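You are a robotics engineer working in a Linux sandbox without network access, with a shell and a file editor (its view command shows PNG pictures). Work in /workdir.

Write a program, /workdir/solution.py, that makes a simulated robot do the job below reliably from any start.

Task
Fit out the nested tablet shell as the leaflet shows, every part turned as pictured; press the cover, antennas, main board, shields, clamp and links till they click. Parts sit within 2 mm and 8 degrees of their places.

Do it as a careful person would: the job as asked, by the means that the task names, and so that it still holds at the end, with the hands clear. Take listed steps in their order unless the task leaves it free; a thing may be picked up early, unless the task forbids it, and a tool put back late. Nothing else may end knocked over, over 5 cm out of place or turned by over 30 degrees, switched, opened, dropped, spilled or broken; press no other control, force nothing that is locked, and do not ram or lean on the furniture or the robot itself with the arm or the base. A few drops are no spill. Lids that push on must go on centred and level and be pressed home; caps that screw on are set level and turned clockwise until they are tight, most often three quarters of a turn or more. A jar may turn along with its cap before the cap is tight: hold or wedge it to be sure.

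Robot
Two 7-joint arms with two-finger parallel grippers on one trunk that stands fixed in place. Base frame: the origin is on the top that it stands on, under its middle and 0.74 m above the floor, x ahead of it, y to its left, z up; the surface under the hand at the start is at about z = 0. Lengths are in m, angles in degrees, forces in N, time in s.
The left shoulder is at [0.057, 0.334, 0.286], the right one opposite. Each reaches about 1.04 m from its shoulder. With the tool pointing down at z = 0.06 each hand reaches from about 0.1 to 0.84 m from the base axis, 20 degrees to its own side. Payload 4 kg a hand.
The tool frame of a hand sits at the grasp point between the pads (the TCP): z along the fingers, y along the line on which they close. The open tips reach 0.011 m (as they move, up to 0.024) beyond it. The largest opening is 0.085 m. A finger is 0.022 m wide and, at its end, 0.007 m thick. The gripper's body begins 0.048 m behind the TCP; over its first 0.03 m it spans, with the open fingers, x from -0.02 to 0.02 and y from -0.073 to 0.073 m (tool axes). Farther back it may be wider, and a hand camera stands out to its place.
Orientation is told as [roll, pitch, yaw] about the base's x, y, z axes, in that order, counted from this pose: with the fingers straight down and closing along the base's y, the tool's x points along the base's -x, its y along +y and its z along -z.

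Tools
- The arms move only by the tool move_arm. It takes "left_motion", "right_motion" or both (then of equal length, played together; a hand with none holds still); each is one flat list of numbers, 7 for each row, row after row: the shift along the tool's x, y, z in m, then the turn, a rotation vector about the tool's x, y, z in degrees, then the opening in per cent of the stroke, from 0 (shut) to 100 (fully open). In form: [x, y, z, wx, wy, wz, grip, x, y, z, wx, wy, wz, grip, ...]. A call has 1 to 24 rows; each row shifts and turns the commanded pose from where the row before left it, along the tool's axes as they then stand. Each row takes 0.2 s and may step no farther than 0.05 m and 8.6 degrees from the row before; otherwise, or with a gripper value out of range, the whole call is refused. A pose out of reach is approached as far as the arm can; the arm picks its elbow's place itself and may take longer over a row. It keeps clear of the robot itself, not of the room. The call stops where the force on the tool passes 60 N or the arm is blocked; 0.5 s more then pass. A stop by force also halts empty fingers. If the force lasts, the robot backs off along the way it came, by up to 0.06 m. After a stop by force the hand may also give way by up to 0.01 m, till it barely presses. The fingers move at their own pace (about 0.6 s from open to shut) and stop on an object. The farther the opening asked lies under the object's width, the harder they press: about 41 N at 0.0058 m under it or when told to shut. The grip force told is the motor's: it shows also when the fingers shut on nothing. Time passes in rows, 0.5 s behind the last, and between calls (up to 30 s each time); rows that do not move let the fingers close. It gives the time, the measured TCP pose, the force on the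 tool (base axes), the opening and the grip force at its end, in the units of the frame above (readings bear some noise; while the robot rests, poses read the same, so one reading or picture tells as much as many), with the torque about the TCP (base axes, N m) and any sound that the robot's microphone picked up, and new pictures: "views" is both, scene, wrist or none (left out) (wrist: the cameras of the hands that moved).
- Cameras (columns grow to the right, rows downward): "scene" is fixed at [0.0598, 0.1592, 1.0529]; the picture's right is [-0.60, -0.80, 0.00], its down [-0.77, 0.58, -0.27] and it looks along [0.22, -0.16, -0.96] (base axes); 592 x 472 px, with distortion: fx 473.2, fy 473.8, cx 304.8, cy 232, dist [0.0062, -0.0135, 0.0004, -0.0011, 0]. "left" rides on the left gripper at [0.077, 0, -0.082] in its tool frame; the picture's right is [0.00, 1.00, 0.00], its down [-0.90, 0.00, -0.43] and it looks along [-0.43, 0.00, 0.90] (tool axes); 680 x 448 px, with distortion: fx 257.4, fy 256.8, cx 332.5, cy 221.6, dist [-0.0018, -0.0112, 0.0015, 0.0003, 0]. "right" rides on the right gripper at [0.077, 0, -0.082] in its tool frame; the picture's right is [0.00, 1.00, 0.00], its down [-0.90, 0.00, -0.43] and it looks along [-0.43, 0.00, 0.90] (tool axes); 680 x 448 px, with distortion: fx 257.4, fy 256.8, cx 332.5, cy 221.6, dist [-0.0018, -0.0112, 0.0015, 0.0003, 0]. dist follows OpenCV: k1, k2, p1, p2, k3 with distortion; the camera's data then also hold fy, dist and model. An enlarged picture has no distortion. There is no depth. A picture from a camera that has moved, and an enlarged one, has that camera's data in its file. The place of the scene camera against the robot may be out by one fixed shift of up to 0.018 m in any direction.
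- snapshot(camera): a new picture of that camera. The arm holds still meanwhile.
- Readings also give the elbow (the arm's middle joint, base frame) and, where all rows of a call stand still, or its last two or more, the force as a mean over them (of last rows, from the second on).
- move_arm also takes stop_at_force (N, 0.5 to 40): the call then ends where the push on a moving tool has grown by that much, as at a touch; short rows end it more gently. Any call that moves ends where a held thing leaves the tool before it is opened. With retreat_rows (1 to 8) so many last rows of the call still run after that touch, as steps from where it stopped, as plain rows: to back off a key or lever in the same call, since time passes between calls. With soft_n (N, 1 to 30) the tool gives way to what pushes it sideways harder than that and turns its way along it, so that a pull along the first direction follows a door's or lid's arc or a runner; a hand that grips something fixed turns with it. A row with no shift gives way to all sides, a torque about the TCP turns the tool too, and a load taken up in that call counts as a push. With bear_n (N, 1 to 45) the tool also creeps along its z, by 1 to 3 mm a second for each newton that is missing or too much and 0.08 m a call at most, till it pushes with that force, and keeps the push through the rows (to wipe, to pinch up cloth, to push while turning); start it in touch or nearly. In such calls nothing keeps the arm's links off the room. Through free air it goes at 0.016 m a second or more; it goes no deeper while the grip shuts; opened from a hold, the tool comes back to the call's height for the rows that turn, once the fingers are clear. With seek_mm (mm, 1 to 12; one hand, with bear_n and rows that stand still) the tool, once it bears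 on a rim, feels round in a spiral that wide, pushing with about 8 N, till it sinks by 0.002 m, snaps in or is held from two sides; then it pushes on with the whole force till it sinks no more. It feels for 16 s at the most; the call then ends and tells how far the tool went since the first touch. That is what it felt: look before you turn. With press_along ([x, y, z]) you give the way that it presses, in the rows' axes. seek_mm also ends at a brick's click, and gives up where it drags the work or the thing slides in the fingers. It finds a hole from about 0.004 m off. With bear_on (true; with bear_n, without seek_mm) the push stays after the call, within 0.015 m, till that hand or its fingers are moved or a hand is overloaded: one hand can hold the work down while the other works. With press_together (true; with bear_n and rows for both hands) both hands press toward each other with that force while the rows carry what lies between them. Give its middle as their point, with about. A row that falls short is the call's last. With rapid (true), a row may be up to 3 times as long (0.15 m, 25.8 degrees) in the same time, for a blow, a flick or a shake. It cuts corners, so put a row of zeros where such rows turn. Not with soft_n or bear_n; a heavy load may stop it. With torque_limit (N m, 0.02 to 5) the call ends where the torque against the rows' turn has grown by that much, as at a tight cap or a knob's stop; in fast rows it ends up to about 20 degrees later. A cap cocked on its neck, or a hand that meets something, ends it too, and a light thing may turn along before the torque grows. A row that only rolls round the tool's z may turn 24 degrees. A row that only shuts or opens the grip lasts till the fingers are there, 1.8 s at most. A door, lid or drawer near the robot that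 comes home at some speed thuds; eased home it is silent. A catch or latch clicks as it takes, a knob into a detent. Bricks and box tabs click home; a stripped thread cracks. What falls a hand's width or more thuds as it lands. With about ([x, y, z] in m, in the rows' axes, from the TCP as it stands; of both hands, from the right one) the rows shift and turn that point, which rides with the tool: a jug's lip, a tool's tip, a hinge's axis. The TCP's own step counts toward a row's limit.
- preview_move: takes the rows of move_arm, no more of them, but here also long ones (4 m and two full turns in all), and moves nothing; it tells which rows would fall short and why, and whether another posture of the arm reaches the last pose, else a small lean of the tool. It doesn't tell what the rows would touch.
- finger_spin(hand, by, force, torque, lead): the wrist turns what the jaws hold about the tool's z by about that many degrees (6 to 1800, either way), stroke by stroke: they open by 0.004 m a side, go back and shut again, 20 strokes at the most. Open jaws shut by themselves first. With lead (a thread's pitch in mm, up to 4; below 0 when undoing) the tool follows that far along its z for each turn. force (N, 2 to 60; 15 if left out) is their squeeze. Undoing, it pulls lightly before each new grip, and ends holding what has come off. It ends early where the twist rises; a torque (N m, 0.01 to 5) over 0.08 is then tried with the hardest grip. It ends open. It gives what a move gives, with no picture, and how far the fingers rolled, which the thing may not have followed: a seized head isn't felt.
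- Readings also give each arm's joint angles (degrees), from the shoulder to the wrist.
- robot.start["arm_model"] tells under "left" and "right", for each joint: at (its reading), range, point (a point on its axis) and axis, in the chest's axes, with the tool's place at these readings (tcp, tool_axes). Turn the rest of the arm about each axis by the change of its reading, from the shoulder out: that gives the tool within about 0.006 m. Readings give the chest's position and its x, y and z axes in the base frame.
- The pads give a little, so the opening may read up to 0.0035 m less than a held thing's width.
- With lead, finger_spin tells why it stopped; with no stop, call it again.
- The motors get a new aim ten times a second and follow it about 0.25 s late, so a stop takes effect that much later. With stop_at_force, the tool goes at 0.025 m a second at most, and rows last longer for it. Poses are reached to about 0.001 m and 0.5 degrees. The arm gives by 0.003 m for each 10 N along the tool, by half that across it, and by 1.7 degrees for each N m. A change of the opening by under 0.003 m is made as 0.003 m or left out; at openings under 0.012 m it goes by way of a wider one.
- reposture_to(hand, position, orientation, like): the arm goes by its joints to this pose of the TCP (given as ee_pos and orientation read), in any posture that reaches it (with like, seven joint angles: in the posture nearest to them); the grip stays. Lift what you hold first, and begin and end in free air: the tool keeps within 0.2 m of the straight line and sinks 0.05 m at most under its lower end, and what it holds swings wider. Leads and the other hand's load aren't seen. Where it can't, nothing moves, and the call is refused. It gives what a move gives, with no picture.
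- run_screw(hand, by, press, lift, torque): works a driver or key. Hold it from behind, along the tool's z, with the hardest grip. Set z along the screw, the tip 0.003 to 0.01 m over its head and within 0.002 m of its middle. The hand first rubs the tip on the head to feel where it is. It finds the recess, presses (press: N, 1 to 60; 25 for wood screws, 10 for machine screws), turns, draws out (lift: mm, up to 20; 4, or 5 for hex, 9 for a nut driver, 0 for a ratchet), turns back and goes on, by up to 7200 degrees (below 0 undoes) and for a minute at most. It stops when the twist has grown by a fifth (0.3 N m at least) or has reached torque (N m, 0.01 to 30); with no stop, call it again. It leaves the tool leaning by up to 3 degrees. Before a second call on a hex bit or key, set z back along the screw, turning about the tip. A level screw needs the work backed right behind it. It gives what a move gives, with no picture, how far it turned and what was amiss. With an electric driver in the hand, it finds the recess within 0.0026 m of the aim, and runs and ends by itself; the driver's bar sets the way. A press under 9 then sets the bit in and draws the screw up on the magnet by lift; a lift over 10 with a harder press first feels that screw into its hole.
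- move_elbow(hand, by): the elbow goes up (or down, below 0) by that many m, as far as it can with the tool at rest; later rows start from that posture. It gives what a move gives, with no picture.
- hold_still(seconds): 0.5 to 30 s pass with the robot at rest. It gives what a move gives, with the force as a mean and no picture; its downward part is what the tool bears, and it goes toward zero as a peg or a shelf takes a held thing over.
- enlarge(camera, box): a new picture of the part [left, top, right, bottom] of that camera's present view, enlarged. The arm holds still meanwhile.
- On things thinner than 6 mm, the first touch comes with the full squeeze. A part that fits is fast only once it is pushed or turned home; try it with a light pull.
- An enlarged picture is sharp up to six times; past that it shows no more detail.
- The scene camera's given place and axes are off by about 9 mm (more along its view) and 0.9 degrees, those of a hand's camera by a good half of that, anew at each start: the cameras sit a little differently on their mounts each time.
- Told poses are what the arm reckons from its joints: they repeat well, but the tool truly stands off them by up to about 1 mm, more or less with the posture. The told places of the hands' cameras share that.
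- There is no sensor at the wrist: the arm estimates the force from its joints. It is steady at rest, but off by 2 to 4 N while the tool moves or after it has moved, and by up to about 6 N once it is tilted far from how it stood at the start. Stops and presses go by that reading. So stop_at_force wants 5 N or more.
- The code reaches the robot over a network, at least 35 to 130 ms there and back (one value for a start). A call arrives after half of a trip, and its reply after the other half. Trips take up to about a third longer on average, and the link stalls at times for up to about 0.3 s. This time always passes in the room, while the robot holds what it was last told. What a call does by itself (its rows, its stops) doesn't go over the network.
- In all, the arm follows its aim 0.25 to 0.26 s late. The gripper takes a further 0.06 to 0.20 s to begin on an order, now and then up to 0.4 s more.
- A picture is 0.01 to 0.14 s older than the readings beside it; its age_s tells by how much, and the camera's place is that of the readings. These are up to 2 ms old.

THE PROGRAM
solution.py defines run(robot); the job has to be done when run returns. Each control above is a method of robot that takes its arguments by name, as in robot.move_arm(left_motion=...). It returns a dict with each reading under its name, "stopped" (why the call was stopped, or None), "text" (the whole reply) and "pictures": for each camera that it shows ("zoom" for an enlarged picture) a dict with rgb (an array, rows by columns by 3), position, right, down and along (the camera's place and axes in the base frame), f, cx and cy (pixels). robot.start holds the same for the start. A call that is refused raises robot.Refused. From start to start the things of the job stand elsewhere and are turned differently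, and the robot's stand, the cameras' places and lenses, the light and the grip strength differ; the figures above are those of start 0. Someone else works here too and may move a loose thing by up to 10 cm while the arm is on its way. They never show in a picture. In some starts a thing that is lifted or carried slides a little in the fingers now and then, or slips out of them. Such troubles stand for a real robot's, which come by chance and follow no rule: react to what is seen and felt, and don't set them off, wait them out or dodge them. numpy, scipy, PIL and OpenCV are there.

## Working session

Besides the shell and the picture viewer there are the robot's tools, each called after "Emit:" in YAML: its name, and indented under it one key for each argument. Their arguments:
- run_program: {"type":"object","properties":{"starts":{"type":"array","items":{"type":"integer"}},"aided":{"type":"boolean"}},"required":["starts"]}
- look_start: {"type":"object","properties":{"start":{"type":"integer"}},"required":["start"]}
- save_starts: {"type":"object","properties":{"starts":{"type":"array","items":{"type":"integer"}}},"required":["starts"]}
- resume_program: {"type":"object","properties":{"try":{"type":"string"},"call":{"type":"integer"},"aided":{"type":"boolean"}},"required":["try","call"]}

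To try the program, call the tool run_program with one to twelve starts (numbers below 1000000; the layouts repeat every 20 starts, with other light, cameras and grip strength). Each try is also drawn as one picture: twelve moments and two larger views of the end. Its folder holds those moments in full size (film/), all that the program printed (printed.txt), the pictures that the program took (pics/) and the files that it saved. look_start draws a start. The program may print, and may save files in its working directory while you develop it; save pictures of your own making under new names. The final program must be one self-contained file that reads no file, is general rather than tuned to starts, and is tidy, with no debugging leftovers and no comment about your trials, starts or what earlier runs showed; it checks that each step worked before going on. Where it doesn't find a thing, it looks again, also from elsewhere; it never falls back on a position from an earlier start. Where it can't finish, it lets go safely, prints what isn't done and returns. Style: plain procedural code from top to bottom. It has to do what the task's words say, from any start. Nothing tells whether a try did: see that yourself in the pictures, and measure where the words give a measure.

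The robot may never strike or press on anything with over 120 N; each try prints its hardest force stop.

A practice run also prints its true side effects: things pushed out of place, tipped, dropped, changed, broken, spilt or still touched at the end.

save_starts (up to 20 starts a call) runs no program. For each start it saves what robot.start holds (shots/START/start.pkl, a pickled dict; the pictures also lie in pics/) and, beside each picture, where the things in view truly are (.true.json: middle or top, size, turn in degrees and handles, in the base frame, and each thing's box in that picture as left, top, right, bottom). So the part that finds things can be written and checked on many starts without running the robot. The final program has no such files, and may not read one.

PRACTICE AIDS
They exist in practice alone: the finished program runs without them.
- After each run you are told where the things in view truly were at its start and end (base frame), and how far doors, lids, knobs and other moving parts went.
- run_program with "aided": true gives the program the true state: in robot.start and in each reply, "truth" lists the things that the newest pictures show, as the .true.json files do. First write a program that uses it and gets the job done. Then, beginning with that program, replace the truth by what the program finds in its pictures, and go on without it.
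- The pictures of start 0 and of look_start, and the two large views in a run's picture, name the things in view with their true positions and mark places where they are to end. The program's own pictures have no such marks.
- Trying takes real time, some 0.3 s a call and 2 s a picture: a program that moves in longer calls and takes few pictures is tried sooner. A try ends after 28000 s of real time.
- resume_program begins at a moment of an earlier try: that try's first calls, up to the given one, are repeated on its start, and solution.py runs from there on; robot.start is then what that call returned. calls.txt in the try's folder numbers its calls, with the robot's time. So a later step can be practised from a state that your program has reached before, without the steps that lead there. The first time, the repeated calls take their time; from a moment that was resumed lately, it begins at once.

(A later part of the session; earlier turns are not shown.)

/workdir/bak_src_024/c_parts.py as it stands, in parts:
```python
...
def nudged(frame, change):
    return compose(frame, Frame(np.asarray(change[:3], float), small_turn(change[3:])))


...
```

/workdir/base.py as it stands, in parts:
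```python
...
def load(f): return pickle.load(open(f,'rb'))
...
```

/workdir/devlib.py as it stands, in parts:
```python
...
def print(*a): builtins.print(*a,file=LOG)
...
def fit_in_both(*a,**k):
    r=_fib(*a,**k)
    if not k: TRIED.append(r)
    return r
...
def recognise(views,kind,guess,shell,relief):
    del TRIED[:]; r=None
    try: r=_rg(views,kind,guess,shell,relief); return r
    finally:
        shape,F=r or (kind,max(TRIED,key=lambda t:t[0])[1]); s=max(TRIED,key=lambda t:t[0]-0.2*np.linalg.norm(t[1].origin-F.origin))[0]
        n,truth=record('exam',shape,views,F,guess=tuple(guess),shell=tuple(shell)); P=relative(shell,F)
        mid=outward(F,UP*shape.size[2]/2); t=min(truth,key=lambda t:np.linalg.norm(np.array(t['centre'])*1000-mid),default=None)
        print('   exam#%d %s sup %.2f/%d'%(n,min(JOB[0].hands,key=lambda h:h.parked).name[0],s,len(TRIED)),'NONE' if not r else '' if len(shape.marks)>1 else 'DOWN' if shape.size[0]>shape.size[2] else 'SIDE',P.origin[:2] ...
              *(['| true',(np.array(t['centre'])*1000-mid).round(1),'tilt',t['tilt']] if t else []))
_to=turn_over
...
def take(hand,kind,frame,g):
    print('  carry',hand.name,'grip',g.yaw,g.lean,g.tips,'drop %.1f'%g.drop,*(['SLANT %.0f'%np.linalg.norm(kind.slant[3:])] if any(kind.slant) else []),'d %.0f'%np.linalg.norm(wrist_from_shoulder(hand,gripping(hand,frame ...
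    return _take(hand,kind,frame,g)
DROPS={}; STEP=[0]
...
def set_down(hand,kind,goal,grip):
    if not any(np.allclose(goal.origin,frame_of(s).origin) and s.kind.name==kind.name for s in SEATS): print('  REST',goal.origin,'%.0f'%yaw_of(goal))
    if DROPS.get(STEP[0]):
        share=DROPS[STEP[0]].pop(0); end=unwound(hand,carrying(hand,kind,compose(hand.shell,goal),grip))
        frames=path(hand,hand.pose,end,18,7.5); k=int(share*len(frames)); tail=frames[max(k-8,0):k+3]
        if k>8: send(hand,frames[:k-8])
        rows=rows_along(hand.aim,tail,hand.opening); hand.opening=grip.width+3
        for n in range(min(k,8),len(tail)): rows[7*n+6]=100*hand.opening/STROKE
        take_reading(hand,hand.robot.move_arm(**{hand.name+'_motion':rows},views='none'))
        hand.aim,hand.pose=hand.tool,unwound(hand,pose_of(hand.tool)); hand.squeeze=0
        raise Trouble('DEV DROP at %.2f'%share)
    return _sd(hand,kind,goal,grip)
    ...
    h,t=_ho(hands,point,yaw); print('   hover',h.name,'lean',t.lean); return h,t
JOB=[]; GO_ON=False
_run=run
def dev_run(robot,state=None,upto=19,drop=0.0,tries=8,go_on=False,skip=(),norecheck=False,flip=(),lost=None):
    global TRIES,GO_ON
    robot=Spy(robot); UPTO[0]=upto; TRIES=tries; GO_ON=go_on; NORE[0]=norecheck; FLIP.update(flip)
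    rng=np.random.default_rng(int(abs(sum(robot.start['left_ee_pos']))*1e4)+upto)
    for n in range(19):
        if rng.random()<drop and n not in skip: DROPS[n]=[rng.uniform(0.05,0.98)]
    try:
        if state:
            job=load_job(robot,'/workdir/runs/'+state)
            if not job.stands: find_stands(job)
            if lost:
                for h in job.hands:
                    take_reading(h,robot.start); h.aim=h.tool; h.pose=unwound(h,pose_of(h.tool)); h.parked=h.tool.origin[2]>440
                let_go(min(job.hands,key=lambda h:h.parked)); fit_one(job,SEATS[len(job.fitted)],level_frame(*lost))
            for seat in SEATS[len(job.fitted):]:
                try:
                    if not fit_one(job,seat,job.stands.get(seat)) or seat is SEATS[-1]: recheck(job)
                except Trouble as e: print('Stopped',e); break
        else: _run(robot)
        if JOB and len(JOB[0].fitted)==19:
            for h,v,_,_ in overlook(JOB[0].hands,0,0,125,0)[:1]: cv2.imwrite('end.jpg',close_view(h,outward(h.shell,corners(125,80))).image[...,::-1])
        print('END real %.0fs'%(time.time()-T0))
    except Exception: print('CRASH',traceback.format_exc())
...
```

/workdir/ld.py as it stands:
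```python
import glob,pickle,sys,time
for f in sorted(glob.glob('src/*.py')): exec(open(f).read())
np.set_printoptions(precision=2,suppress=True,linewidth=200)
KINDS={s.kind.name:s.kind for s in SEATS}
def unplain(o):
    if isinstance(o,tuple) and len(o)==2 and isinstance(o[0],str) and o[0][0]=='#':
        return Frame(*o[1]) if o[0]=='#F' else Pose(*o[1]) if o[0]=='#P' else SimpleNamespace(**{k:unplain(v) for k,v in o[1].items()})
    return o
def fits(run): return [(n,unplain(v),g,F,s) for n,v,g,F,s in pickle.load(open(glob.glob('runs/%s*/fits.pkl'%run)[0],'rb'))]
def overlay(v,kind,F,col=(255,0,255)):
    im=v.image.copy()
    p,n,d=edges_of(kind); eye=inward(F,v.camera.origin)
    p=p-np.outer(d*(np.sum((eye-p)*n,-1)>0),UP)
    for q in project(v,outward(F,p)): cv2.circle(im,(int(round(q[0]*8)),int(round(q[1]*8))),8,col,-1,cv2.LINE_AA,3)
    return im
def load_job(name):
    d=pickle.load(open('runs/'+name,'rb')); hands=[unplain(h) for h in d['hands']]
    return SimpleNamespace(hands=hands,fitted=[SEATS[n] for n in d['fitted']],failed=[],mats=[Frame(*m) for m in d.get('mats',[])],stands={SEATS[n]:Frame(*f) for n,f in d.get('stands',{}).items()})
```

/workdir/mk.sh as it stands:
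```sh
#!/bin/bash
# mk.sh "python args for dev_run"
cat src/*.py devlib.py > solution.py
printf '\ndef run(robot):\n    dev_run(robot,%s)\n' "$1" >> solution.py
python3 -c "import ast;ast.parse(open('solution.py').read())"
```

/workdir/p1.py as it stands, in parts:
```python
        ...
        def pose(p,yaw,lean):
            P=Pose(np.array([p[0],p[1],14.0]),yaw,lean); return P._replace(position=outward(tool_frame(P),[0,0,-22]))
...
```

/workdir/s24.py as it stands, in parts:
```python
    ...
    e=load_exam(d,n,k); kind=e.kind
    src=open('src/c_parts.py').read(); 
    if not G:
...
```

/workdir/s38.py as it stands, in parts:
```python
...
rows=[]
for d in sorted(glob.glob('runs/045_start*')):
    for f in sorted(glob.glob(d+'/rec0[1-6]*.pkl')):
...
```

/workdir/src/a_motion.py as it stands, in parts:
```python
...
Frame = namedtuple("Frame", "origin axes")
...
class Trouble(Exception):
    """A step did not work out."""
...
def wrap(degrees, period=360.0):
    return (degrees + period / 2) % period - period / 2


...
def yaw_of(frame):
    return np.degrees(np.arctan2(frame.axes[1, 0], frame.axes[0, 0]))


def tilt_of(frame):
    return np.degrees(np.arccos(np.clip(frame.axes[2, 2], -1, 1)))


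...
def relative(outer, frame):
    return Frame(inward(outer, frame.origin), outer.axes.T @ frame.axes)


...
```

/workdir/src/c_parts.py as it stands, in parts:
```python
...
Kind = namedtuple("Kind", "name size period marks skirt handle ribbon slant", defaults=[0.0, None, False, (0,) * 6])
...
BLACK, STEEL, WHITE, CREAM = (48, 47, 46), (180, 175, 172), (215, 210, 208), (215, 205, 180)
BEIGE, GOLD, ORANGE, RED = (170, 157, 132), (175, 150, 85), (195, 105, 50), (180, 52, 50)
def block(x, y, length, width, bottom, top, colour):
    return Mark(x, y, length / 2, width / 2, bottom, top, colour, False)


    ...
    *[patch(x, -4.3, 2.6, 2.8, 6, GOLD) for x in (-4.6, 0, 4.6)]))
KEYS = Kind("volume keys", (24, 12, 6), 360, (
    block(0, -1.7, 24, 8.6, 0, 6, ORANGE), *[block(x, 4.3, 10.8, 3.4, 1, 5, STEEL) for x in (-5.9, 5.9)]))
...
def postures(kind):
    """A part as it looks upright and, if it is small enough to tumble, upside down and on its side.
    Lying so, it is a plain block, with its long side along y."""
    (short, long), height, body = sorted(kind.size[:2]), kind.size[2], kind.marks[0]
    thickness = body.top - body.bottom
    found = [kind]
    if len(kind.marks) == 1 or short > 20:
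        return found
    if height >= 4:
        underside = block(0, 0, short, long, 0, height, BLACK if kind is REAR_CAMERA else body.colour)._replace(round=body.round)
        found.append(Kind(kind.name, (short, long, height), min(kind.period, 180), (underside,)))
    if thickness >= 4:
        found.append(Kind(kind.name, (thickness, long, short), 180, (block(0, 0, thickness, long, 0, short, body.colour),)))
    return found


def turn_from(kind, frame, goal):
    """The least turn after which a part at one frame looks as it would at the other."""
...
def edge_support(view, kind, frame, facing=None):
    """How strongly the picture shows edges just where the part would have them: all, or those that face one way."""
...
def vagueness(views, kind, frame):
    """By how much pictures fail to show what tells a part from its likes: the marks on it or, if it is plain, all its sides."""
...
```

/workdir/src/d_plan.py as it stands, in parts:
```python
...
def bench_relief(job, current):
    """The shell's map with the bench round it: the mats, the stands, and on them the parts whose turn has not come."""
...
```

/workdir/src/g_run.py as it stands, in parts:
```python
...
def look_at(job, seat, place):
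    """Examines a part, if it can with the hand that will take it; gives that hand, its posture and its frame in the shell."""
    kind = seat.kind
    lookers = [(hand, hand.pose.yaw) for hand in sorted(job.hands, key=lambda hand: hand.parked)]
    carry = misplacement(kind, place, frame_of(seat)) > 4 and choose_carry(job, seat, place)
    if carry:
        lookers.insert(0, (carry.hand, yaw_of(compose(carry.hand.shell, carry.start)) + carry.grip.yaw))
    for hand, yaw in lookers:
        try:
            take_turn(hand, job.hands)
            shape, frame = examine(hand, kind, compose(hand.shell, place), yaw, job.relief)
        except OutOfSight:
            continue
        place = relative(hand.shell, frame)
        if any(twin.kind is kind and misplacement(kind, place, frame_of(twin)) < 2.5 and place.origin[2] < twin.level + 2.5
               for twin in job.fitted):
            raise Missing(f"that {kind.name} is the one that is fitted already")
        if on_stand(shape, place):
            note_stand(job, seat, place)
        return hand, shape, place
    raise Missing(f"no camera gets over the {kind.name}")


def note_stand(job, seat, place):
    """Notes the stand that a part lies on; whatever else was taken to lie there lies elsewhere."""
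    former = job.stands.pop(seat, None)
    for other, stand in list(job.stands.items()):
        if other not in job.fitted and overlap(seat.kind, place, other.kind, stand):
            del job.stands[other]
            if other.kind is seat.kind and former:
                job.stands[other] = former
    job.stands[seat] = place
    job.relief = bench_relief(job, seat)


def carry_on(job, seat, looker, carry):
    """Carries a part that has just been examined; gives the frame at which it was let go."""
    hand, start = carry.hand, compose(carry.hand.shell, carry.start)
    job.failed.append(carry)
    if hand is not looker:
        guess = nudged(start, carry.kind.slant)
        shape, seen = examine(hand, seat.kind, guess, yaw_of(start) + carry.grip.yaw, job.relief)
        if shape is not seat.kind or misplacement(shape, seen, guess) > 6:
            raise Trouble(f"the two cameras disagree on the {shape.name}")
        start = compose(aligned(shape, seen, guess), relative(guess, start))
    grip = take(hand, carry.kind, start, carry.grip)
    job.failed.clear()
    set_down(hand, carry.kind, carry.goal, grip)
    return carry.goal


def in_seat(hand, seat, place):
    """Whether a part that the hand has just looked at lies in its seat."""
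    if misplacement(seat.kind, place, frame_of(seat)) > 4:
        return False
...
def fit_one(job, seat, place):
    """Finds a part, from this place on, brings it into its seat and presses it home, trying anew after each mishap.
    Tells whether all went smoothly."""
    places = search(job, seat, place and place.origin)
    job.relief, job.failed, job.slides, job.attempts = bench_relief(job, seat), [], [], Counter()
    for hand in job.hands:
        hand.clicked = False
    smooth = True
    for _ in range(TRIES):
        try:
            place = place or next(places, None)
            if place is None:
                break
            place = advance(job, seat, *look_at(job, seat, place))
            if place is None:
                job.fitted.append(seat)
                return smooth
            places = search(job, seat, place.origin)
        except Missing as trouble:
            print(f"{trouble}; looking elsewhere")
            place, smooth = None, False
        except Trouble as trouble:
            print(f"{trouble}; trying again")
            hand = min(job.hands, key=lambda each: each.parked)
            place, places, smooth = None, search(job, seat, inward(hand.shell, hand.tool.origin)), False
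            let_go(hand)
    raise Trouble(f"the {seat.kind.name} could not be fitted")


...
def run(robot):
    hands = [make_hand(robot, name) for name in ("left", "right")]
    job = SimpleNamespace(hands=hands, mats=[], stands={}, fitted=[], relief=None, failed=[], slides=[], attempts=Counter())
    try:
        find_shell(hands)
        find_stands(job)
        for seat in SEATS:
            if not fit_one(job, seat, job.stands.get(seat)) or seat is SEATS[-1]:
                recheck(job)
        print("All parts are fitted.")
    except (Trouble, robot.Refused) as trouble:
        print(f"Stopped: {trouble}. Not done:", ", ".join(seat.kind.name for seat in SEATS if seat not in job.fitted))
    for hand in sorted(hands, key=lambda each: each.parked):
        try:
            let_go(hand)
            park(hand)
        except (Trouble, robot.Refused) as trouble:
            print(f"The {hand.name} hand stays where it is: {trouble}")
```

```bash
cd /workdir; cat > s42.py <<'E'
from ld import *
K2=Kind("volume keys", (24, 12, 6), 360, (block(0, -2, 24, 8, 0, 6, ORANGE), *[block(x, 4, 10.8, 4, 0.5, 5.5, STEEL) for x in (-5.9, 5.9)]))
K3=Kind("volume keys", (24, 12, 6), 360, (block(0, -2, 24, 8, 0, 6, ORANGE), *[block(x, 3.9, 11, 3.8, 0.5, 5.5, STEEL) for x in (-5.9, 5.9)]))
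K4=Kind("volume keys", (24, 12, 6), 360, (block(0, -1.9, 23.8, 8, 0, 6, ORANGE), *[block(x, 3.95, 10.8, 3.7, 0.7, 5.3, STEEL) for x in (-5.9, 5.9)]))
R=[]
for d in sorted(glob.glob('runs/045_start*')):
    for f in sorted(glob.glob(d+'/rec0[1-9]*.pkl')):
        r=pickle.load(open(f,'rb'))
        if r['kind']!='volume keys' or r['tag']!='exam': continue
        F=Frame(*r['F']); V=list(map(unplain,r['views']))
        if tilt_of(F)>1 or fit_in_both(V,KEYS,[F,F],2,3)[0]<0.7: continue
        o=[]
        for K in (KEYS,K2,K3,K4):
            s,G=fit_in_both(V,K,[F,F],2,3); s0,G0=fit_in_both(V,K,[F,F],2,3,tilt=0.0); o.append([s,tilt_of(G),np.mean([edge_support(v,K,G) for v in V]),*relative(F,G0).origin[1:],vagueness(V,K,G)])
        R.append(o)
R=np.array(R); print(len(R)); print(R.mean(0)); print(R.min(0)[:,0], R.max(0)[:,5])
E
python3 s42.py
```

```text
39
[[ 0.93  3.63  0.82  0.   -0.24  0.  ]
 [ 0.85  3.17  0.78  0.13 -0.09  0.04]
 [ 0.92  3.51  0.8   0.2  -0.1   0.02]
 [ 0.94  4.31  0.81  0.2   0.08  0.01]]
[0.83 0.61 0.64 0.78] [0.06 0.31 0.17 0.16]
```

```bash
cd /workdir && python3 - <<'E'
def sub(f,a,b):
    s=open(f).read(); assert s.count(a)==1,(f,a,s.count(a)); open(f,'w').write(s.replace(a,b))
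f='src/c_parts.py'
sub(f,'''    if thickness >= 4:
        found.append(Kind(kind.name, (thickness, long, short), 180, (block(0, 0, thickness, long, 0, short, body.colour),)))
''','''    if thickness >= 4:
        found.append(Kind(kind.name, (thickness, long, short), 180, (block(0, 0, thickness, long, 0, short, body.colour),)))
    if kind is KEYS:
        buttons = [block(0, y, 4.6, 10.8, 8.4, short, STEEL) for y in (-5.9, 5.9)]
        found.append(found[-1]._replace(marks=(block(0, 0, thickness, long, 0, 8.4, ORANGE), *buttons)))
''')
f='src/g_run.py'
sub(f,'''            note_stand(job, seat, place)
        return hand, shape, place
''','''            note_stand(job, seat, place)
        return hand, *(side_up(job, shape, place) if kind is KEYS else (shape, place))
''')
sub(f,'''def note_stand(job''','''def side_up(job, shape, place):
    """The posture and frame of the keys, which look alike from above and below. They tumble about their long side,
    so they are upside down if they point the other way than they should after all the turns that the hands gave them."""
    along = yaw_of(place) + 90 * (shape is not KEYS)
    swing = 0 if job.heading is None else wrap(along - job.heading)
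    if shape is KEYS and abs(swing) < 110:
        job.heading = along
        return shape, place
    job.heading = along + 180 * (abs(swing) > 90)
    return (postures(KEYS)[1], nudged(place, [0, 0, 0, 0, 0, 90])) if shape is KEYS else (shape, place)


def note_stand(job''')
sub(f,'''    grip = take(hand, carry.kind, start, carry.grip)
    job.failed.clear()
    set_down(hand, carry.kind, carry.goal, grip)
    return carry.goal
''','''    grip = take(hand, carry.kind, start, carry.grip)
    job.failed.clear()
    try:
        set_down(hand, carry.kind, carry.goal, grip)
    finally:
        if job.heading is not None:
            job.heading += hand.pose.yaw - yaw_of(start) - grip.yaw
    return carry.goal
''')
sub(f,'''    job.relief, job.failed, job.slides, job.attempts = bench_relief(job, seat), [], [], Counter()
''','''    job.relief, job.failed, job.slides, job.attempts, job.heading = bench_relief(job, seat), [], [], Counter(), None
''')
sub(f,'''            print(f"{trouble}; looking elsewhere")
            place, smooth = None, False
''','''            print(f"{trouble}; looking elsewhere")
            place, smooth, job.heading = None, False, None if smooth else job.heading
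''')
sub(f,'''    job = SimpleNamespace(hands=hands, mats=[], stands={}, fitted=[], relief=None, failed=[], slides=[], attempts=Counter())
''','''    job = SimpleNamespace(hands=hands, mats=[], stands={}, fitted=[],
                          relief=None, failed=[], slides=[], attempts=Counter(), heading=None)
''')
f='devlib.py'
sub(f,"""'' if len(shape.marks)>1 else 'DOWN'""","""'' if shape is kind else 'DOWN'""")
sub(f,"""*(['| true',(np.array(t['centre'])*1000-mid).round(1),'tilt',t['tilt']] if t else []))""","""*(['| true',(np.array(t['centre'])*1000-mid).round(1),'tilt',t['tilt'],'yaw',t['yaw']] if t else []))""")
sub(f,"""        raise Trouble('DEV DROP at %.2f'%share)""","""        print('   turned by %.0f'%(hand.pose.yaw-yaw0)); raise Trouble('DEV DROP at %.2f'%share)""")
sub(f,"""        share=DROPS[STEP[0]].pop(0);""","""        yaw0=hand.pose.yaw; share=DROPS[STEP[0]].pop(0);""")
sub(f,"""        if rng.random()<drop and n not in skip: DROPS[n]=[rng.uniform(0.05,0.98)]""","""        if rng.random()<(0.9 if n in often else drop) and n not in skip: DROPS[n]=[rng.uniform(0.05,0.98)**1.3]""")
sub(f,"flip=(),lost=None):","flip=(),lost=None,often=()):")
s=open(f).read()
s=s.replace("JOB=[]; GO_ON=False","""_sup=side_up
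def side_up(job,shape,place):
    h=job.heading; r=_sup(job,shape,place)
    if h is not None and (shape is not KEYS or abs(wrap(yaw_of(place)-h))>10): print('  KEYS expect %.0f see %.0f'%(wrap(h),yaw_of(place)),'FLIPPED' if r[0] is not shape else '')
    return r
JOB=[]; GO_ON=False""")
open(f,'w').write(s)
E
./mk.sh "None,19,drop=0.3,tries=14,go_on=True,norecheck=True,skip=(0,),often=(6,15,11)"
```

```text
(no output)
```

Emit:
run_program:
  starts: [140,141,143,144,146,148,150,152,155,157]
  aided: true

```text
start 140: the program ran to its end; ended at 4302 s after 2979 calls; force stops 0; side effects: none; picture: runs/048_start140/film.png
truly, at the start (base frame, m): kitted charging board middle [0.401, -0.368, 0.015], turned 74.0 degrees; vibration motor middle [0.255, -0.193, 0.016], turned -106.0 degrees; headphone jack middle [0.237, -0.254, 0.016], turned 166.0 degrees; volume key block middle [0.261, -0.342, 0.016], turned -20.0 degrees; rear camera middle [0.266, 0.265, 0.016], turned -59.0 degrees; front camera middle [0.231, 0.341, 0.016], turned -73.0 degrees; battery cell middle [0.366, -0.22, 0.015], turned -104.0 degrees; speaker box middle [0.307, -0.177, 0.016], turned -103.0 degrees; battery cell middle [0.33, -0.339, 0.015], turned -108.0 degrees; speaker box middle [0.293, -0.235, 0.016], turned -14.0 degrees; port cover middle [0.273, -0.29, 0.015], turned -109.0 degrees; ribbon clamp middle [0.258, 0.396, 0.016], turned -69.0 degrees; main board middle [0.395, 0.314, 0.015], turned -63.0 degrees; large shield middle [0.39, 0.396, 0.012], turned 25.0 degrees; small shield middle [0.361, 0.457, 0.012], turned -68.0 degrees; antenna middle [0.317, 0.274, 0.016], turned -62.0 degrees
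truly, at the end (base frame, m): kitted charging board middle [0.32, -0.073, 0.015], turned 89.0 degrees; vibration motor middle [0.258, -0.018, 0.016], turned -140.0 degrees; headphone jack middle [0.383, -0.018, 0.016], turned -90.0 degrees; volume key block middle [0.383, 0.046, 0.016], turned -90.0 degrees; rear camera middle [0.379, 0.125, 0.017], turned -90.0 degrees; front camera middle [0.261, 0.126, 0.017], turned -90.0 degrees; battery cell middle [0.288, -0.001, 0.021], turned -79.0 degrees; speaker box middle [0.373, -0.06, 0.016], turned -90.0 degrees; battery cell middle [0.351, 0.011, 0.016], turned -90.0 degrees; speaker box middle [0.267, -0.06, 0.016], turned -91.0 degrees; port cover middle [0.32, -0.079, 0.018], turned 94.0 degrees; ribbon clamp middle [0.307, 0.036, 0.019], turned 43.0 degrees; main board middle [0.32, 0.103, 0.017], turned -90.0 degrees; large shield middle [0.344, 0.106, 0.019], turned 90.0 degrees; small shield middle [0.36, 0.375, 0.007], turned -82.0 degrees; antenna middle [0.379, 0.092, 0.016], turned -90.0 degrees

start 141: the program ran to its end; ended at 3190 s after 2099 calls; force stops 0; side effects: none; picture: runs/048_start141/film.png
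truly, at the start (base frame, m): kitted charging board middle [0.366, -0.322, 0.015], turned 72.0 degrees; vibration motor middle [0.226, -0.143, 0.016], turned -108.0 degrees; headphone jack middle [0.206, -0.203, 0.016], turned 164.0 degrees; volume key block middle [0.227, -0.292, 0.016], turned -22.0 degrees; rear camera middle [0.193, 0.344, 0.016], turned -77.0 degrees; front camera middle [0.182, 0.427, 0.016], turned -91.0 degrees; battery cell middle [0.336, -0.174, 0.015], turned -106.0 degrees; speaker box middle [0.279, -0.128, 0.016], turned -105.0 degrees; battery cell middle [0.296, -0.291, 0.015], turned -110.0 degrees; speaker box middle [0.263, -0.186, 0.016], turned -16.0 degrees; port cover middle [0.241, -0.24, 0.015], turned -111.0 degrees; ribbon clamp middle [0.225, 0.471, 0.016], turned -87.0 degrees; main board middle [0.33, 0.351, 0.015], turned -81.0 degrees; large shield middle [0.35, 0.43, 0.012], turned 7.0 degrees; small shield middle [0.342, 0.497, 0.012], turned -86.0 degrees; antenna middle [0.244, 0.336, 0.016], turned -80.0 degrees
truly, at the end (base frame, m): kitted charging board middle [0.27, -0.022, 0.015], turned 91.0 degrees; vibration motor middle [0.208, 0.032, 0.016], turned -106.0 degrees; headphone jack middle [0.333, 0.032, 0.016], turned -90.0 degrees; volume key block middle [0.241, -0.14, 0.011], turned -142.0 degrees; rear camera middle [0.329, 0.176, 0.017], turned -90.0 degrees; front camera middle [0.211, 0.176, 0.017], turned -90.0 degrees; battery cell middle [0.239, 0.061, 0.016], turned -90.0 degrees; speaker box middle [0.323, -0.01, 0.016], turned -90.0 degrees; battery cell middle [0.301, 0.061, 0.016], turned -90.0 degrees; speaker box middle [0.217, -0.01, 0.016], turned -90.0 degrees; port cover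 middle [0.27, -0.028, 0.018], turned -90.0 degrees; ribbon clamp middle [0.27, 0.117, 0.017], turned -90.0 degrees; main board middle [0.278, 0.254, 0.002], turned -86.0 degrees; large shield middle [0.295, 0.156, 0.015], turned 90.0 degrees; small shield middle [0.248, 0.156, 0.015], turned -90.0 degrees; antenna middle [0.211, 0.142, 0.016], turned -90.0 degrees

start 143: the program ran to its end; ended at 6303 s after 3893 calls; force stops 1, the hardest at 62 N; side effects: none; picture: runs/048_start143/film.png
truly, at the start (base frame, m): kitted charging board middle [0.343, -0.611, 0.015], turned 84.0 degrees; vibration motor middle [0.169, -0.465, 0.016], turned -96.0 degrees; headphone jack middle [0.162, -0.529, 0.016], turned 176.0 degrees; volume key block middle [0.201, -0.611, 0.016], turned -10.0 degrees; rear camera middle [0.103, 0.074, 0.016], turned -102.0 degrees; front camera middle [0.129, 0.154, 0.016], turned -116.0 degrees; battery cell middle [0.283, -0.472, 0.015], turned -94.0 degrees; speaker box middle [0.217, -0.44, 0.016], turned -93.0 degrees; battery cell middle [0.268, -0.595, 0.015], turned -98.0 degrees; speaker box middle [0.214, -0.5, 0.016], turned -4.0 degrees; port cover middle [0.204, -0.557, 0.015], turned -99.0 degrees; ribbon clamp middle [0.186, 0.175, 0.016], turned -112.0 degrees; main board middle [0.23, 0.022, 0.015], turned -106.0 degrees; large shield middle [0.282, 0.085, 0.012], turned -18.0 degrees; small shield middle [0.303, 0.15, 0.012], turned -111.0 degrees; antenna middle [0.146, 0.046, 0.016], turned -105.0 degrees
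truly, at the end (base frame, m): kitted charging board middle [0.27, -0.322, 0.015], turned 91.0 degrees; vibration motor middle [0.241, -0.247, 0.021], turned -178.0 degrees; headphone jack middle [0.333, -0.268, 0.016], turned -90.0 degrees; volume key block middle [0.333, -0.204, 0.016], turned -90.0 degrees; rear camera middle [0.329, -0.124, 0.017], turned -91.0 degrees; front camera middle [0.211, -0.124, 0.017], turned -90.0 degrees; battery cell middle [0.236, -0.241, 0.026], turned -93.0 degrees; speaker box middle [0.236, -0.236, 0.016], turned 88.0 degrees; battery cell middle [0.301, -0.239, 0.016], turned -90.0 degrees; speaker box middle [0.323, -0.31, 0.016], turned 90.0 degrees; port cover middle [0.27, -0.328, 0.018], turned -90.0 degrees; ribbon clamp middle [0.27, -0.183, 0.017], turned -90.0 degrees; main board middle [0.413, -0.057, 0.002], turned -87.0 degrees; large shield middle [0.288, 0.058, 0.007], turned 3.0 degrees; small shield middle [0.248, -0.144, 0.015], turned -90.0 degrees; antenna middle [0.211, -0.158, 0.016], turned -91.0 degrees

start 144: the program ran to its end; ended at 433 s after 297 calls; force stops 0; side effects: none; picture: runs/048_start144/film.png
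truly, at the start (base frame, m): kitted charging board middle [0.421, -0.283, 0.015], turned 89.0 degrees; vibration motor middle [0.235, -0.153, 0.016], turned -91.0 degrees; headphone jack middle [0.233, -0.217, 0.016], turned -179.0 degrees; volume key block middle [0.279, -0.295, 0.016], turned -5.0 degrees; rear camera middle [0.188, 0.399, 0.016], turned -98.0 degrees; front camera middle [0.208, 0.481, 0.016], turned -112.0 degrees; battery cell middle [0.349, -0.15, 0.015], turned -89.0 degrees; speaker box middle [0.281, -0.123, 0.016], turned -88.0 degrees; battery cell middle [0.345, -0.274, 0.015], turned -93.0 degrees; speaker box middle [0.282, -0.183, 0.016], turned 1.0 degrees; port cover middle [0.277, -0.241, 0.015], turned -94.0 degrees; ribbon clamp middle [0.264, 0.506, 0.016], turned -108.0 degrees; main board middle [0.318, 0.356, 0.015], turned -102.0 degrees; large shield middle [0.366, 0.423, 0.012], turned -14.0 degrees; small shield middle [0.382, 0.489, 0.012], turned -107.0 degrees; antenna middle [0.233, 0.373, 0.016], turned -101.0 degrees
truly, at the end (base frame, m): kitted charging board middle [0.27, 0.028, 0.015], turned 90.0 degrees; vibration motor middle [0.235, -0.153, 0.016], turned -91.0 degrees; headphone jack middle [0.233, -0.217, 0.016], turned -179.0 degrees; volume key block middle [0.279, -0.295, 0.016], turned -5.0 degrees; rear camera middle [0.188, 0.399, 0.016], turned -98.0 degrees; front camera middle [0.208, 0.481, 0.016], turned -112.0 degrees; battery cell middle [0.349, -0.15, 0.015], turned -89.0 degrees; speaker box middle [0.239, 0.111, 0.016], turned 52.0 degrees; battery cell middle [0.345, -0.274, 0.015], turned -93.0 degrees; speaker box middle [0.282, -0.183, 0.016], turned 1.0 degrees; port cover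 middle [0.27, 0.022, 0.018], turned -90.0 degrees; ribbon clamp middle [0.264, 0.506, 0.016], turned -108.0 degrees; main board middle [0.318, 0.356, 0.015], turned -102.0 degrees; large shield middle [0.366, 0.423, 0.012], turned -14.0 degrees; small shield middle [0.382, 0.489, 0.012], turned -107.0 degrees; antenna middle [0.233, 0.373, 0.016], turned -101.0 degrees

start 146: the program ran to its end; ended at 2439 s after 1874 calls; force stops 0; side effects: none; picture: runs/048_start146/film.png
truly, at the start (base frame, m): kitted charging board middle [0.397, -0.349, 0.015], turned 116.0 degrees; headphone jack middle [0.199, -0.375, 0.016], turned -152.0 degrees; volume key block middle [0.276, -0.424, 0.016], turned 22.0 degrees; rear camera middle [0.229, 0.325, 0.016], turned -99.0 degrees; front camera middle [0.25, 0.406, 0.016], turned -113.0 degrees; battery cell middle [0.272, -0.263, 0.015], turned -62.0 degrees; speaker box middle [0.2, -0.27, 0.016], turned -61.0 degrees; battery cell middle [0.325, -0.375, 0.015], turned -66.0 degrees; speaker box middle [0.228, -0.323, 0.016], turned 28.0 degrees; port cover middle [0.25, -0.376, 0.015], turned -67.0 degrees; ribbon clamp middle [0.306, 0.43, 0.016], turned -109.0 degrees; main board middle [0.358, 0.28, 0.015], turned -103.0 degrees; large shield middle [0.407, 0.346, 0.012], turned -15.0 degrees; small shield middle [0.425, 0.411, 0.012], turned -108.0 degrees; antenna middle [0.273, 0.299, 0.016], turned -102.0 degrees; battery link middle [0.347, 0.366, 0.014], turned -101.0 degrees
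truly, at the end (base frame, m): kitted charging board middle [0.32, -0.073, 0.015], turned 90.0 degrees; vibration motor middle [0.258, -0.018, 0.016], turned -75.0 degrees; headphone jack middle [0.383, -0.018, 0.016], turned -90.0 degrees; volume key block middle [0.383, 0.046, 0.016], turned -90.0 degrees; rear camera middle [0.379, 0.126, 0.017], turned -90.0 degrees; front camera middle [0.261, 0.125, 0.017], turned 180.0 degrees; battery cell middle [0.351, 0.011, 0.016], turned -90.0 degrees; speaker box middle [0.373, -0.06, 0.016], turned -90.0 degrees; battery cell middle [0.289, 0.011, 0.016], turned -90.0 degrees; speaker box middle [0.267, -0.06, 0.016], turned 90.0 degrees; port cover middle [0.32, -0.078, 0.018], turned -90.0 degrees; ribbon clamp middle [0.32, 0.067, 0.017], turned -90.0 degrees; main board middle [0.32, 0.103, 0.017], turned -90.0 degrees; large shield middle [0.344, 0.106, 0.019], turned 90.0 degrees; small shield middle [0.298, 0.106, 0.019], turned -90.0 degrees; antenna middle [0.379, 0.092, 0.016], turned -90.0 degrees

start 148: the program ran to its end; ended at 6814 s after 4052 calls; force stops 0; side effects: none; picture: runs/048_start148/film.png
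truly, at the start (base frame, m): kitted charging board middle [0.307, -0.58, 0.015], turned 121.0 degrees; vibration motor middle [0.08, -0.568, 0.016], turned -59.0 degrees; headphone jack middle [0.113, -0.623, 0.016], turned -147.0 degrees; volume key block middle [0.193, -0.665, 0.016], turned 27.0 degrees; rear camera middle [0.176, -0.015, 0.016], turned -69.0 degrees; front camera middle [0.155, 0.066, 0.016], turned -83.0 degrees; battery cell middle [0.175, -0.505, 0.015], turned -57.0 degrees; speaker box middle [0.104, -0.518, 0.016], turned -56.0 degrees; battery cell middle [0.238, -0.612, 0.015], turned -61.0 degrees; speaker box middle [0.137, -0.569, 0.016], turned 33.0 degrees; port cover middle [0.163, -0.62, 0.015], turned -62.0 degrees; ribbon clamp middle [0.192, 0.115, 0.016], turned -79.0 degrees; main board middle [0.311, 0.01, 0.015], turned -73.0 degrees; large shield middle [0.321, 0.091, 0.012], turned 15.0 degrees; small shield middle [0.304, 0.157, 0.012], turned -78.0 degrees; antenna middle [0.228, -0.016, 0.016], turned -72.0 degrees
truly, at the end (base frame, m): kitted charging board middle [0.27, -0.322, 0.015], turned 91.0 degrees; vibration motor middle [0.208, -0.268, 0.016], turned -60.0 degrees; headphone jack middle [0.241, -0.238, 0.016], turned -141.0 degrees; volume key block middle [0.333, -0.204, 0.016], turned -91.0 degrees; rear camera middle [0.329, -0.124, 0.017], turned -90.0 degrees; front camera middle [0.211, -0.124, 0.017], turned -90.0 degrees; battery cell middle [0.301, -0.264, 0.025], turned -110.0 degrees; speaker box middle [0.323, -0.31, 0.016], turned -90.0 degrees; battery cell middle [0.301, -0.252, 0.021], turned -93.0 degrees; speaker box middle [0.29, -0.255, 0.016], turned -40.0 degrees; port cover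 middle [0.27, -0.328, 0.018], turned -90.0 degrees; ribbon clamp middle [0.27, -0.183, 0.017], turned -90.0 degrees; main board middle [0.27, -0.147, 0.017], turned -90.0 degrees; large shield middle [0.294, -0.144, 0.019], turned 90.0 degrees; small shield middle [0.248, -0.144, 0.019], turned -90.0 degrees; antenna middle [0.211, -0.158, 0.016], turned -90.0 degrees

start 150: the program ran to its end; ended at 2305 s after 1718 calls; force stops 0; side effects: none; picture: runs/048_start150/film.png
truly, at the start (base frame, m): kitted charging board middle [0.364, -0.115, 0.015], turned 116.0 degrees; vibration motor middle [0.139, -0.083, 0.016], turned -64.0 degrees; headphone jack middle [0.166, -0.141, 0.016], turned -152.0 degrees; volume key block middle [0.243, -0.19, 0.016], turned 22.0 degrees; rear camera middle [0.227, 0.442, 0.016], turned -74.0 degrees; front camera middle [0.212, 0.524, 0.016], turned -88.0 degrees; battery cell middle [0.239, -0.029, 0.015], turned -62.0 degrees; speaker box middle [0.167, -0.036, 0.016], turned -61.0 degrees; battery cell middle [0.292, -0.141, 0.015], turned -66.0 degrees; speaker box middle [0.195, -0.088, 0.016], turned 28.0 degrees; port cover middle [0.217, -0.142, 0.015], turned -67.0 degrees; ribbon clamp middle [0.252, 0.57, 0.016], turned -84.0 degrees; main board middle [0.363, 0.457, 0.015], turned -78.0 degrees; large shield middle [0.379, 0.537, 0.012], turned 10.0 degrees; small shield middle [0.367, 0.604, 0.012], turned -83.0 degrees; antenna middle [0.279, 0.437, 0.016], turned -77.0 degrees
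truly, at the end (base frame, m): kitted charging board middle [0.321, 0.128, 0.015], turned 90.0 degrees; vibration motor middle [0.258, 0.182, 0.016], turned -61.0 degrees; headphone jack middle [0.383, 0.183, 0.016], turned -90.0 degrees; volume key block middle [0.384, 0.246, 0.016], turned -90.0 degrees; rear camera middle [0.379, 0.326, 0.017], turned -90.0 degrees; front camera middle [0.261, 0.327, 0.017], turned -90.0 degrees; battery cell middle [0.351, 0.212, 0.016], turned -90.0 degrees; speaker box middle [0.267, 0.14, 0.016], turned -91.0 degrees; battery cell middle [0.29, 0.212, 0.016], turned -90.0 degrees; speaker box middle [0.373, 0.141, 0.016], turned 90.0 degrees; port cover middle [0.32, 0.122, 0.018], turned -90.0 degrees; ribbon clamp middle [0.32, 0.267, 0.017], turned -90.0 degrees; main board middle [0.32, 0.303, 0.017], turned -90.0 degrees; large shield middle [0.344, 0.306, 0.019], turned 90.0 degrees; small shield middle [0.298, 0.306, 0.019], turned -90.0 degrees; antenna middle [0.261, 0.292, 0.016], turned -91.0 degrees

start 152: the program ran to its end; ended at 1806 s after 1561 calls; force stops 0; side effects: none; picture: runs/048_start152/film.png
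truly, at the start (base frame, m): kitted charging board middle [0.374, -0.376, 0.015], turned 98.0 degrees; vibration motor middle [0.169, -0.276, 0.016], turned -82.0 degrees; headphone jack middle [0.178, -0.339, 0.016], turned -170.0 degrees; volume key block middle [0.235, -0.41, 0.016], turned 4.0 degrees; rear camera middle [0.224, 0.243, 0.016], turned -89.0 degrees; front camera middle [0.232, 0.327, 0.016], turned -103.0 degrees; battery cell middle [0.282, -0.255, 0.015], turned -80.0 degrees; speaker box middle [0.211, -0.239, 0.016], turned -79.0 degrees; battery cell middle [0.297, -0.378, 0.015], turned -84.0 degrees; speaker box middle [0.221, -0.299, 0.016], turned 10.0 degrees; port cover middle [0.226, -0.357, 0.015], turned -85.0 degrees; ribbon clamp middle [0.283, 0.36, 0.016], turned -99.0 degrees; main board middle [0.359, 0.22, 0.015], turned -93.0 degrees; large shield middle [0.396, 0.293, 0.012], turned -5.0 degrees; small shield middle [0.403, 0.361, 0.012], turned -98.0 degrees; antenna middle [0.272, 0.225, 0.016], turned -92.0 degrees
truly, at the end (base frame, m): kitted charging board middle [0.32, -0.123, 0.015], turned 90.0 degrees; vibration motor middle [0.258, -0.068, 0.016], turned 70.0 degrees; headphone jack middle [0.383, -0.068, 0.016], turned -90.0 degrees; volume key block middle [0.382, -0.004, 0.016], turned -90.0 degrees; rear camera middle [0.378, 0.076, 0.017], turned -90.0 degrees; front camera middle [0.26, 0.076, 0.017], turned -90.0 degrees; battery cell middle [0.288, -0.039, 0.016], turned -90.0 degrees; speaker box middle [0.373, -0.11, 0.016], turned -90.0 degrees; battery cell middle [0.35, -0.039, 0.016], turned -90.0 degrees; speaker box middle [0.267, -0.11, 0.016], turned 90.0 degrees; port cover middle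 [0.32, -0.129, 0.018], turned -90.0 degrees; ribbon clamp middle [0.32, 0.017, 0.017], turned -90.0 degrees; main board middle [0.227, 0.14, 0.002], turned -90.0 degrees; large shield middle [0.344, 0.056, 0.015], turned -90.0 degrees; small shield middle [0.297, 0.057, 0.015], turned -90.0 degrees; antenna middle [0.379, 0.042, 0.016], turned -90.0 degrees

start 155: the program ran to its end; ended at 2840 s after 2041 calls; force stops 1, the hardest at 60 N; side effects: none; picture: runs/048_start155/film.png
truly, at the start (base frame, m): kitted charging board middle [0.401, -0.379, 0.015], turned 78.0 degrees; vibration motor middle [0.243, -0.216, 0.016], turned -102.0 degrees; headphone jack middle [0.229, -0.278, 0.016], turned 170.0 degrees; volume key block middle [0.259, -0.364, 0.016], turned -16.0 degrees; rear camera middle [0.273, 0.252, 0.016], turned -60.0 degrees; front camera middle [0.239, 0.329, 0.016], turned -74.0 degrees; battery cell middle [0.355, -0.235, 0.015], turned -100.0 degrees; speaker box middle [0.294, -0.196, 0.016], turned -99.0 degrees; battery cell middle [0.328, -0.356, 0.015], turned -104.0 degrees; speaker box middle [0.284, -0.255, 0.016], turned -10.0 degrees; port cover middle [0.268, -0.311, 0.015], turned -105.0 degrees; ribbon clamp middle [0.267, 0.383, 0.016], turned -70.0 degrees; main board middle [0.402, 0.299, 0.015], turned -64.0 degrees; large shield middle [0.398, 0.381, 0.012], turned 24.0 degrees; small shield middle [0.371, 0.443, 0.012], turned -69.0 degrees; antenna middle [0.324, 0.26, 0.016], turned -63.0 degrees
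truly, at the end (base frame, m): kitted charging board middle [0.321, -0.072, 0.015], turned 90.0 degrees; vibration motor middle [0.258, -0.018, 0.016], turned -87.0 degrees; headphone jack middle [0.383, -0.018, 0.016], turned -90.0 degrees; volume key block middle [0.384, 0.046, 0.016], turned -90.0 degrees; rear camera middle [0.379, 0.126, 0.017], turned -90.0 degrees; front camera middle [0.261, 0.126, 0.017], turned -90.0 degrees; battery cell middle [0.351, 0.011, 0.016], turned -90.0 degrees; speaker box middle [0.373, -0.06, 0.016], turned -90.0 degrees; battery cell middle [0.289, 0.011, 0.016], turned -90.0 degrees; speaker box middle [0.267, -0.06, 0.016], turned -90.0 degrees; port cover middle [0.32, -0.078, 0.018], turned -89.0 degrees; ribbon clamp middle [0.32, 0.067, 0.017], turned -89.0 degrees; main board middle [0.32, 0.103, 0.017], turned -90.0 degrees; large shield middle [0.356, 0.194, 0.002], turned -93.0 degrees; small shield middle [0.298, 0.106, 0.019], turned -89.0 degrees; antenna middle [0.261, 0.092, 0.016], turned -90.0 degrees

start 157: the program ran to its end; ended at 3566 s after 2857 calls; force stops 1, the hardest at 97 N; side effects: none; picture: runs/048_start157/film.png
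truly, at the start (base frame, m): kitted charging board middle [0.367, -0.315, 0.015], turned 68.0 degrees; vibration motor middle [0.242, -0.125, 0.016], turned -112.0 degrees; headphone jack middle [0.216, -0.183, 0.016], turned 160.0 degrees; volume key block middle [0.23, -0.273, 0.016], turned -26.0 degrees; rear camera middle [0.257, 0.374, 0.016], turned -85.0 degrees; front camera middle [0.259, 0.458, 0.016], turned -99.0 degrees; battery cell middle [0.349, -0.164, 0.015], turned -110.0 degrees; speaker box middle [0.296, -0.114, 0.016], turned -109.0 degrees; battery cell middle [0.3, -0.278, 0.015], turned -114.0 degrees; speaker box middle [0.275, -0.171, 0.016], turned -20.0 degrees; port cover middle [0.249, -0.223, 0.015], turned -115.0 degrees; ribbon clamp middle [0.308, 0.495, 0.016], turned -95.0 degrees; main board middle [0.394, 0.362, 0.015], turned -89.0 degrees; large shield middle [0.426, 0.437, 0.012], turned -1.0 degrees; small shield middle [0.427, 0.505, 0.012], turned -94.0 degrees; antenna middle [0.307, 0.359, 0.016], turned -88.0 degrees
truly, at the end (base frame, m): kitted charging board middle [0.32, 0.027, 0.015], turned 89.0 degrees; vibration motor middle [0.34, 0.154, 0.016], turned 72.0 degrees; headphone jack middle [0.383, 0.082, 0.016], turned -90.0 degrees; volume key block middle [0.383, 0.146, 0.016], turned -90.0 degrees; rear camera middle [0.379, 0.226, 0.017], turned -89.0 degrees; front camera middle [0.261, 0.226, 0.017], turned -90.0 degrees; battery cell middle [0.288, 0.111, 0.016], turned -90.0 degrees; speaker box middle [0.373, 0.04, 0.016], turned -90.0 degrees; battery cell middle [0.346, 0.1, 0.018], turned -73.0 degrees; speaker box middle [0.267, 0.04, 0.016], turned -90.0 degrees; port cover middle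 [0.32, 0.022, 0.018], turned -90.0 degrees; ribbon clamp middle [0.32, 0.167, 0.017], turned -90.0 degrees; main board middle [0.171, 0.282, 0.002], turned -90.0 degrees; large shield middle [0.348, 0.206, 0.015], turned 89.0 degrees; small shield middle [0.3, 0.207, 0.015], turned -91.0 degrees; antenna middle [0.379, 0.192, 0.016], turned -90.0 degrees
```

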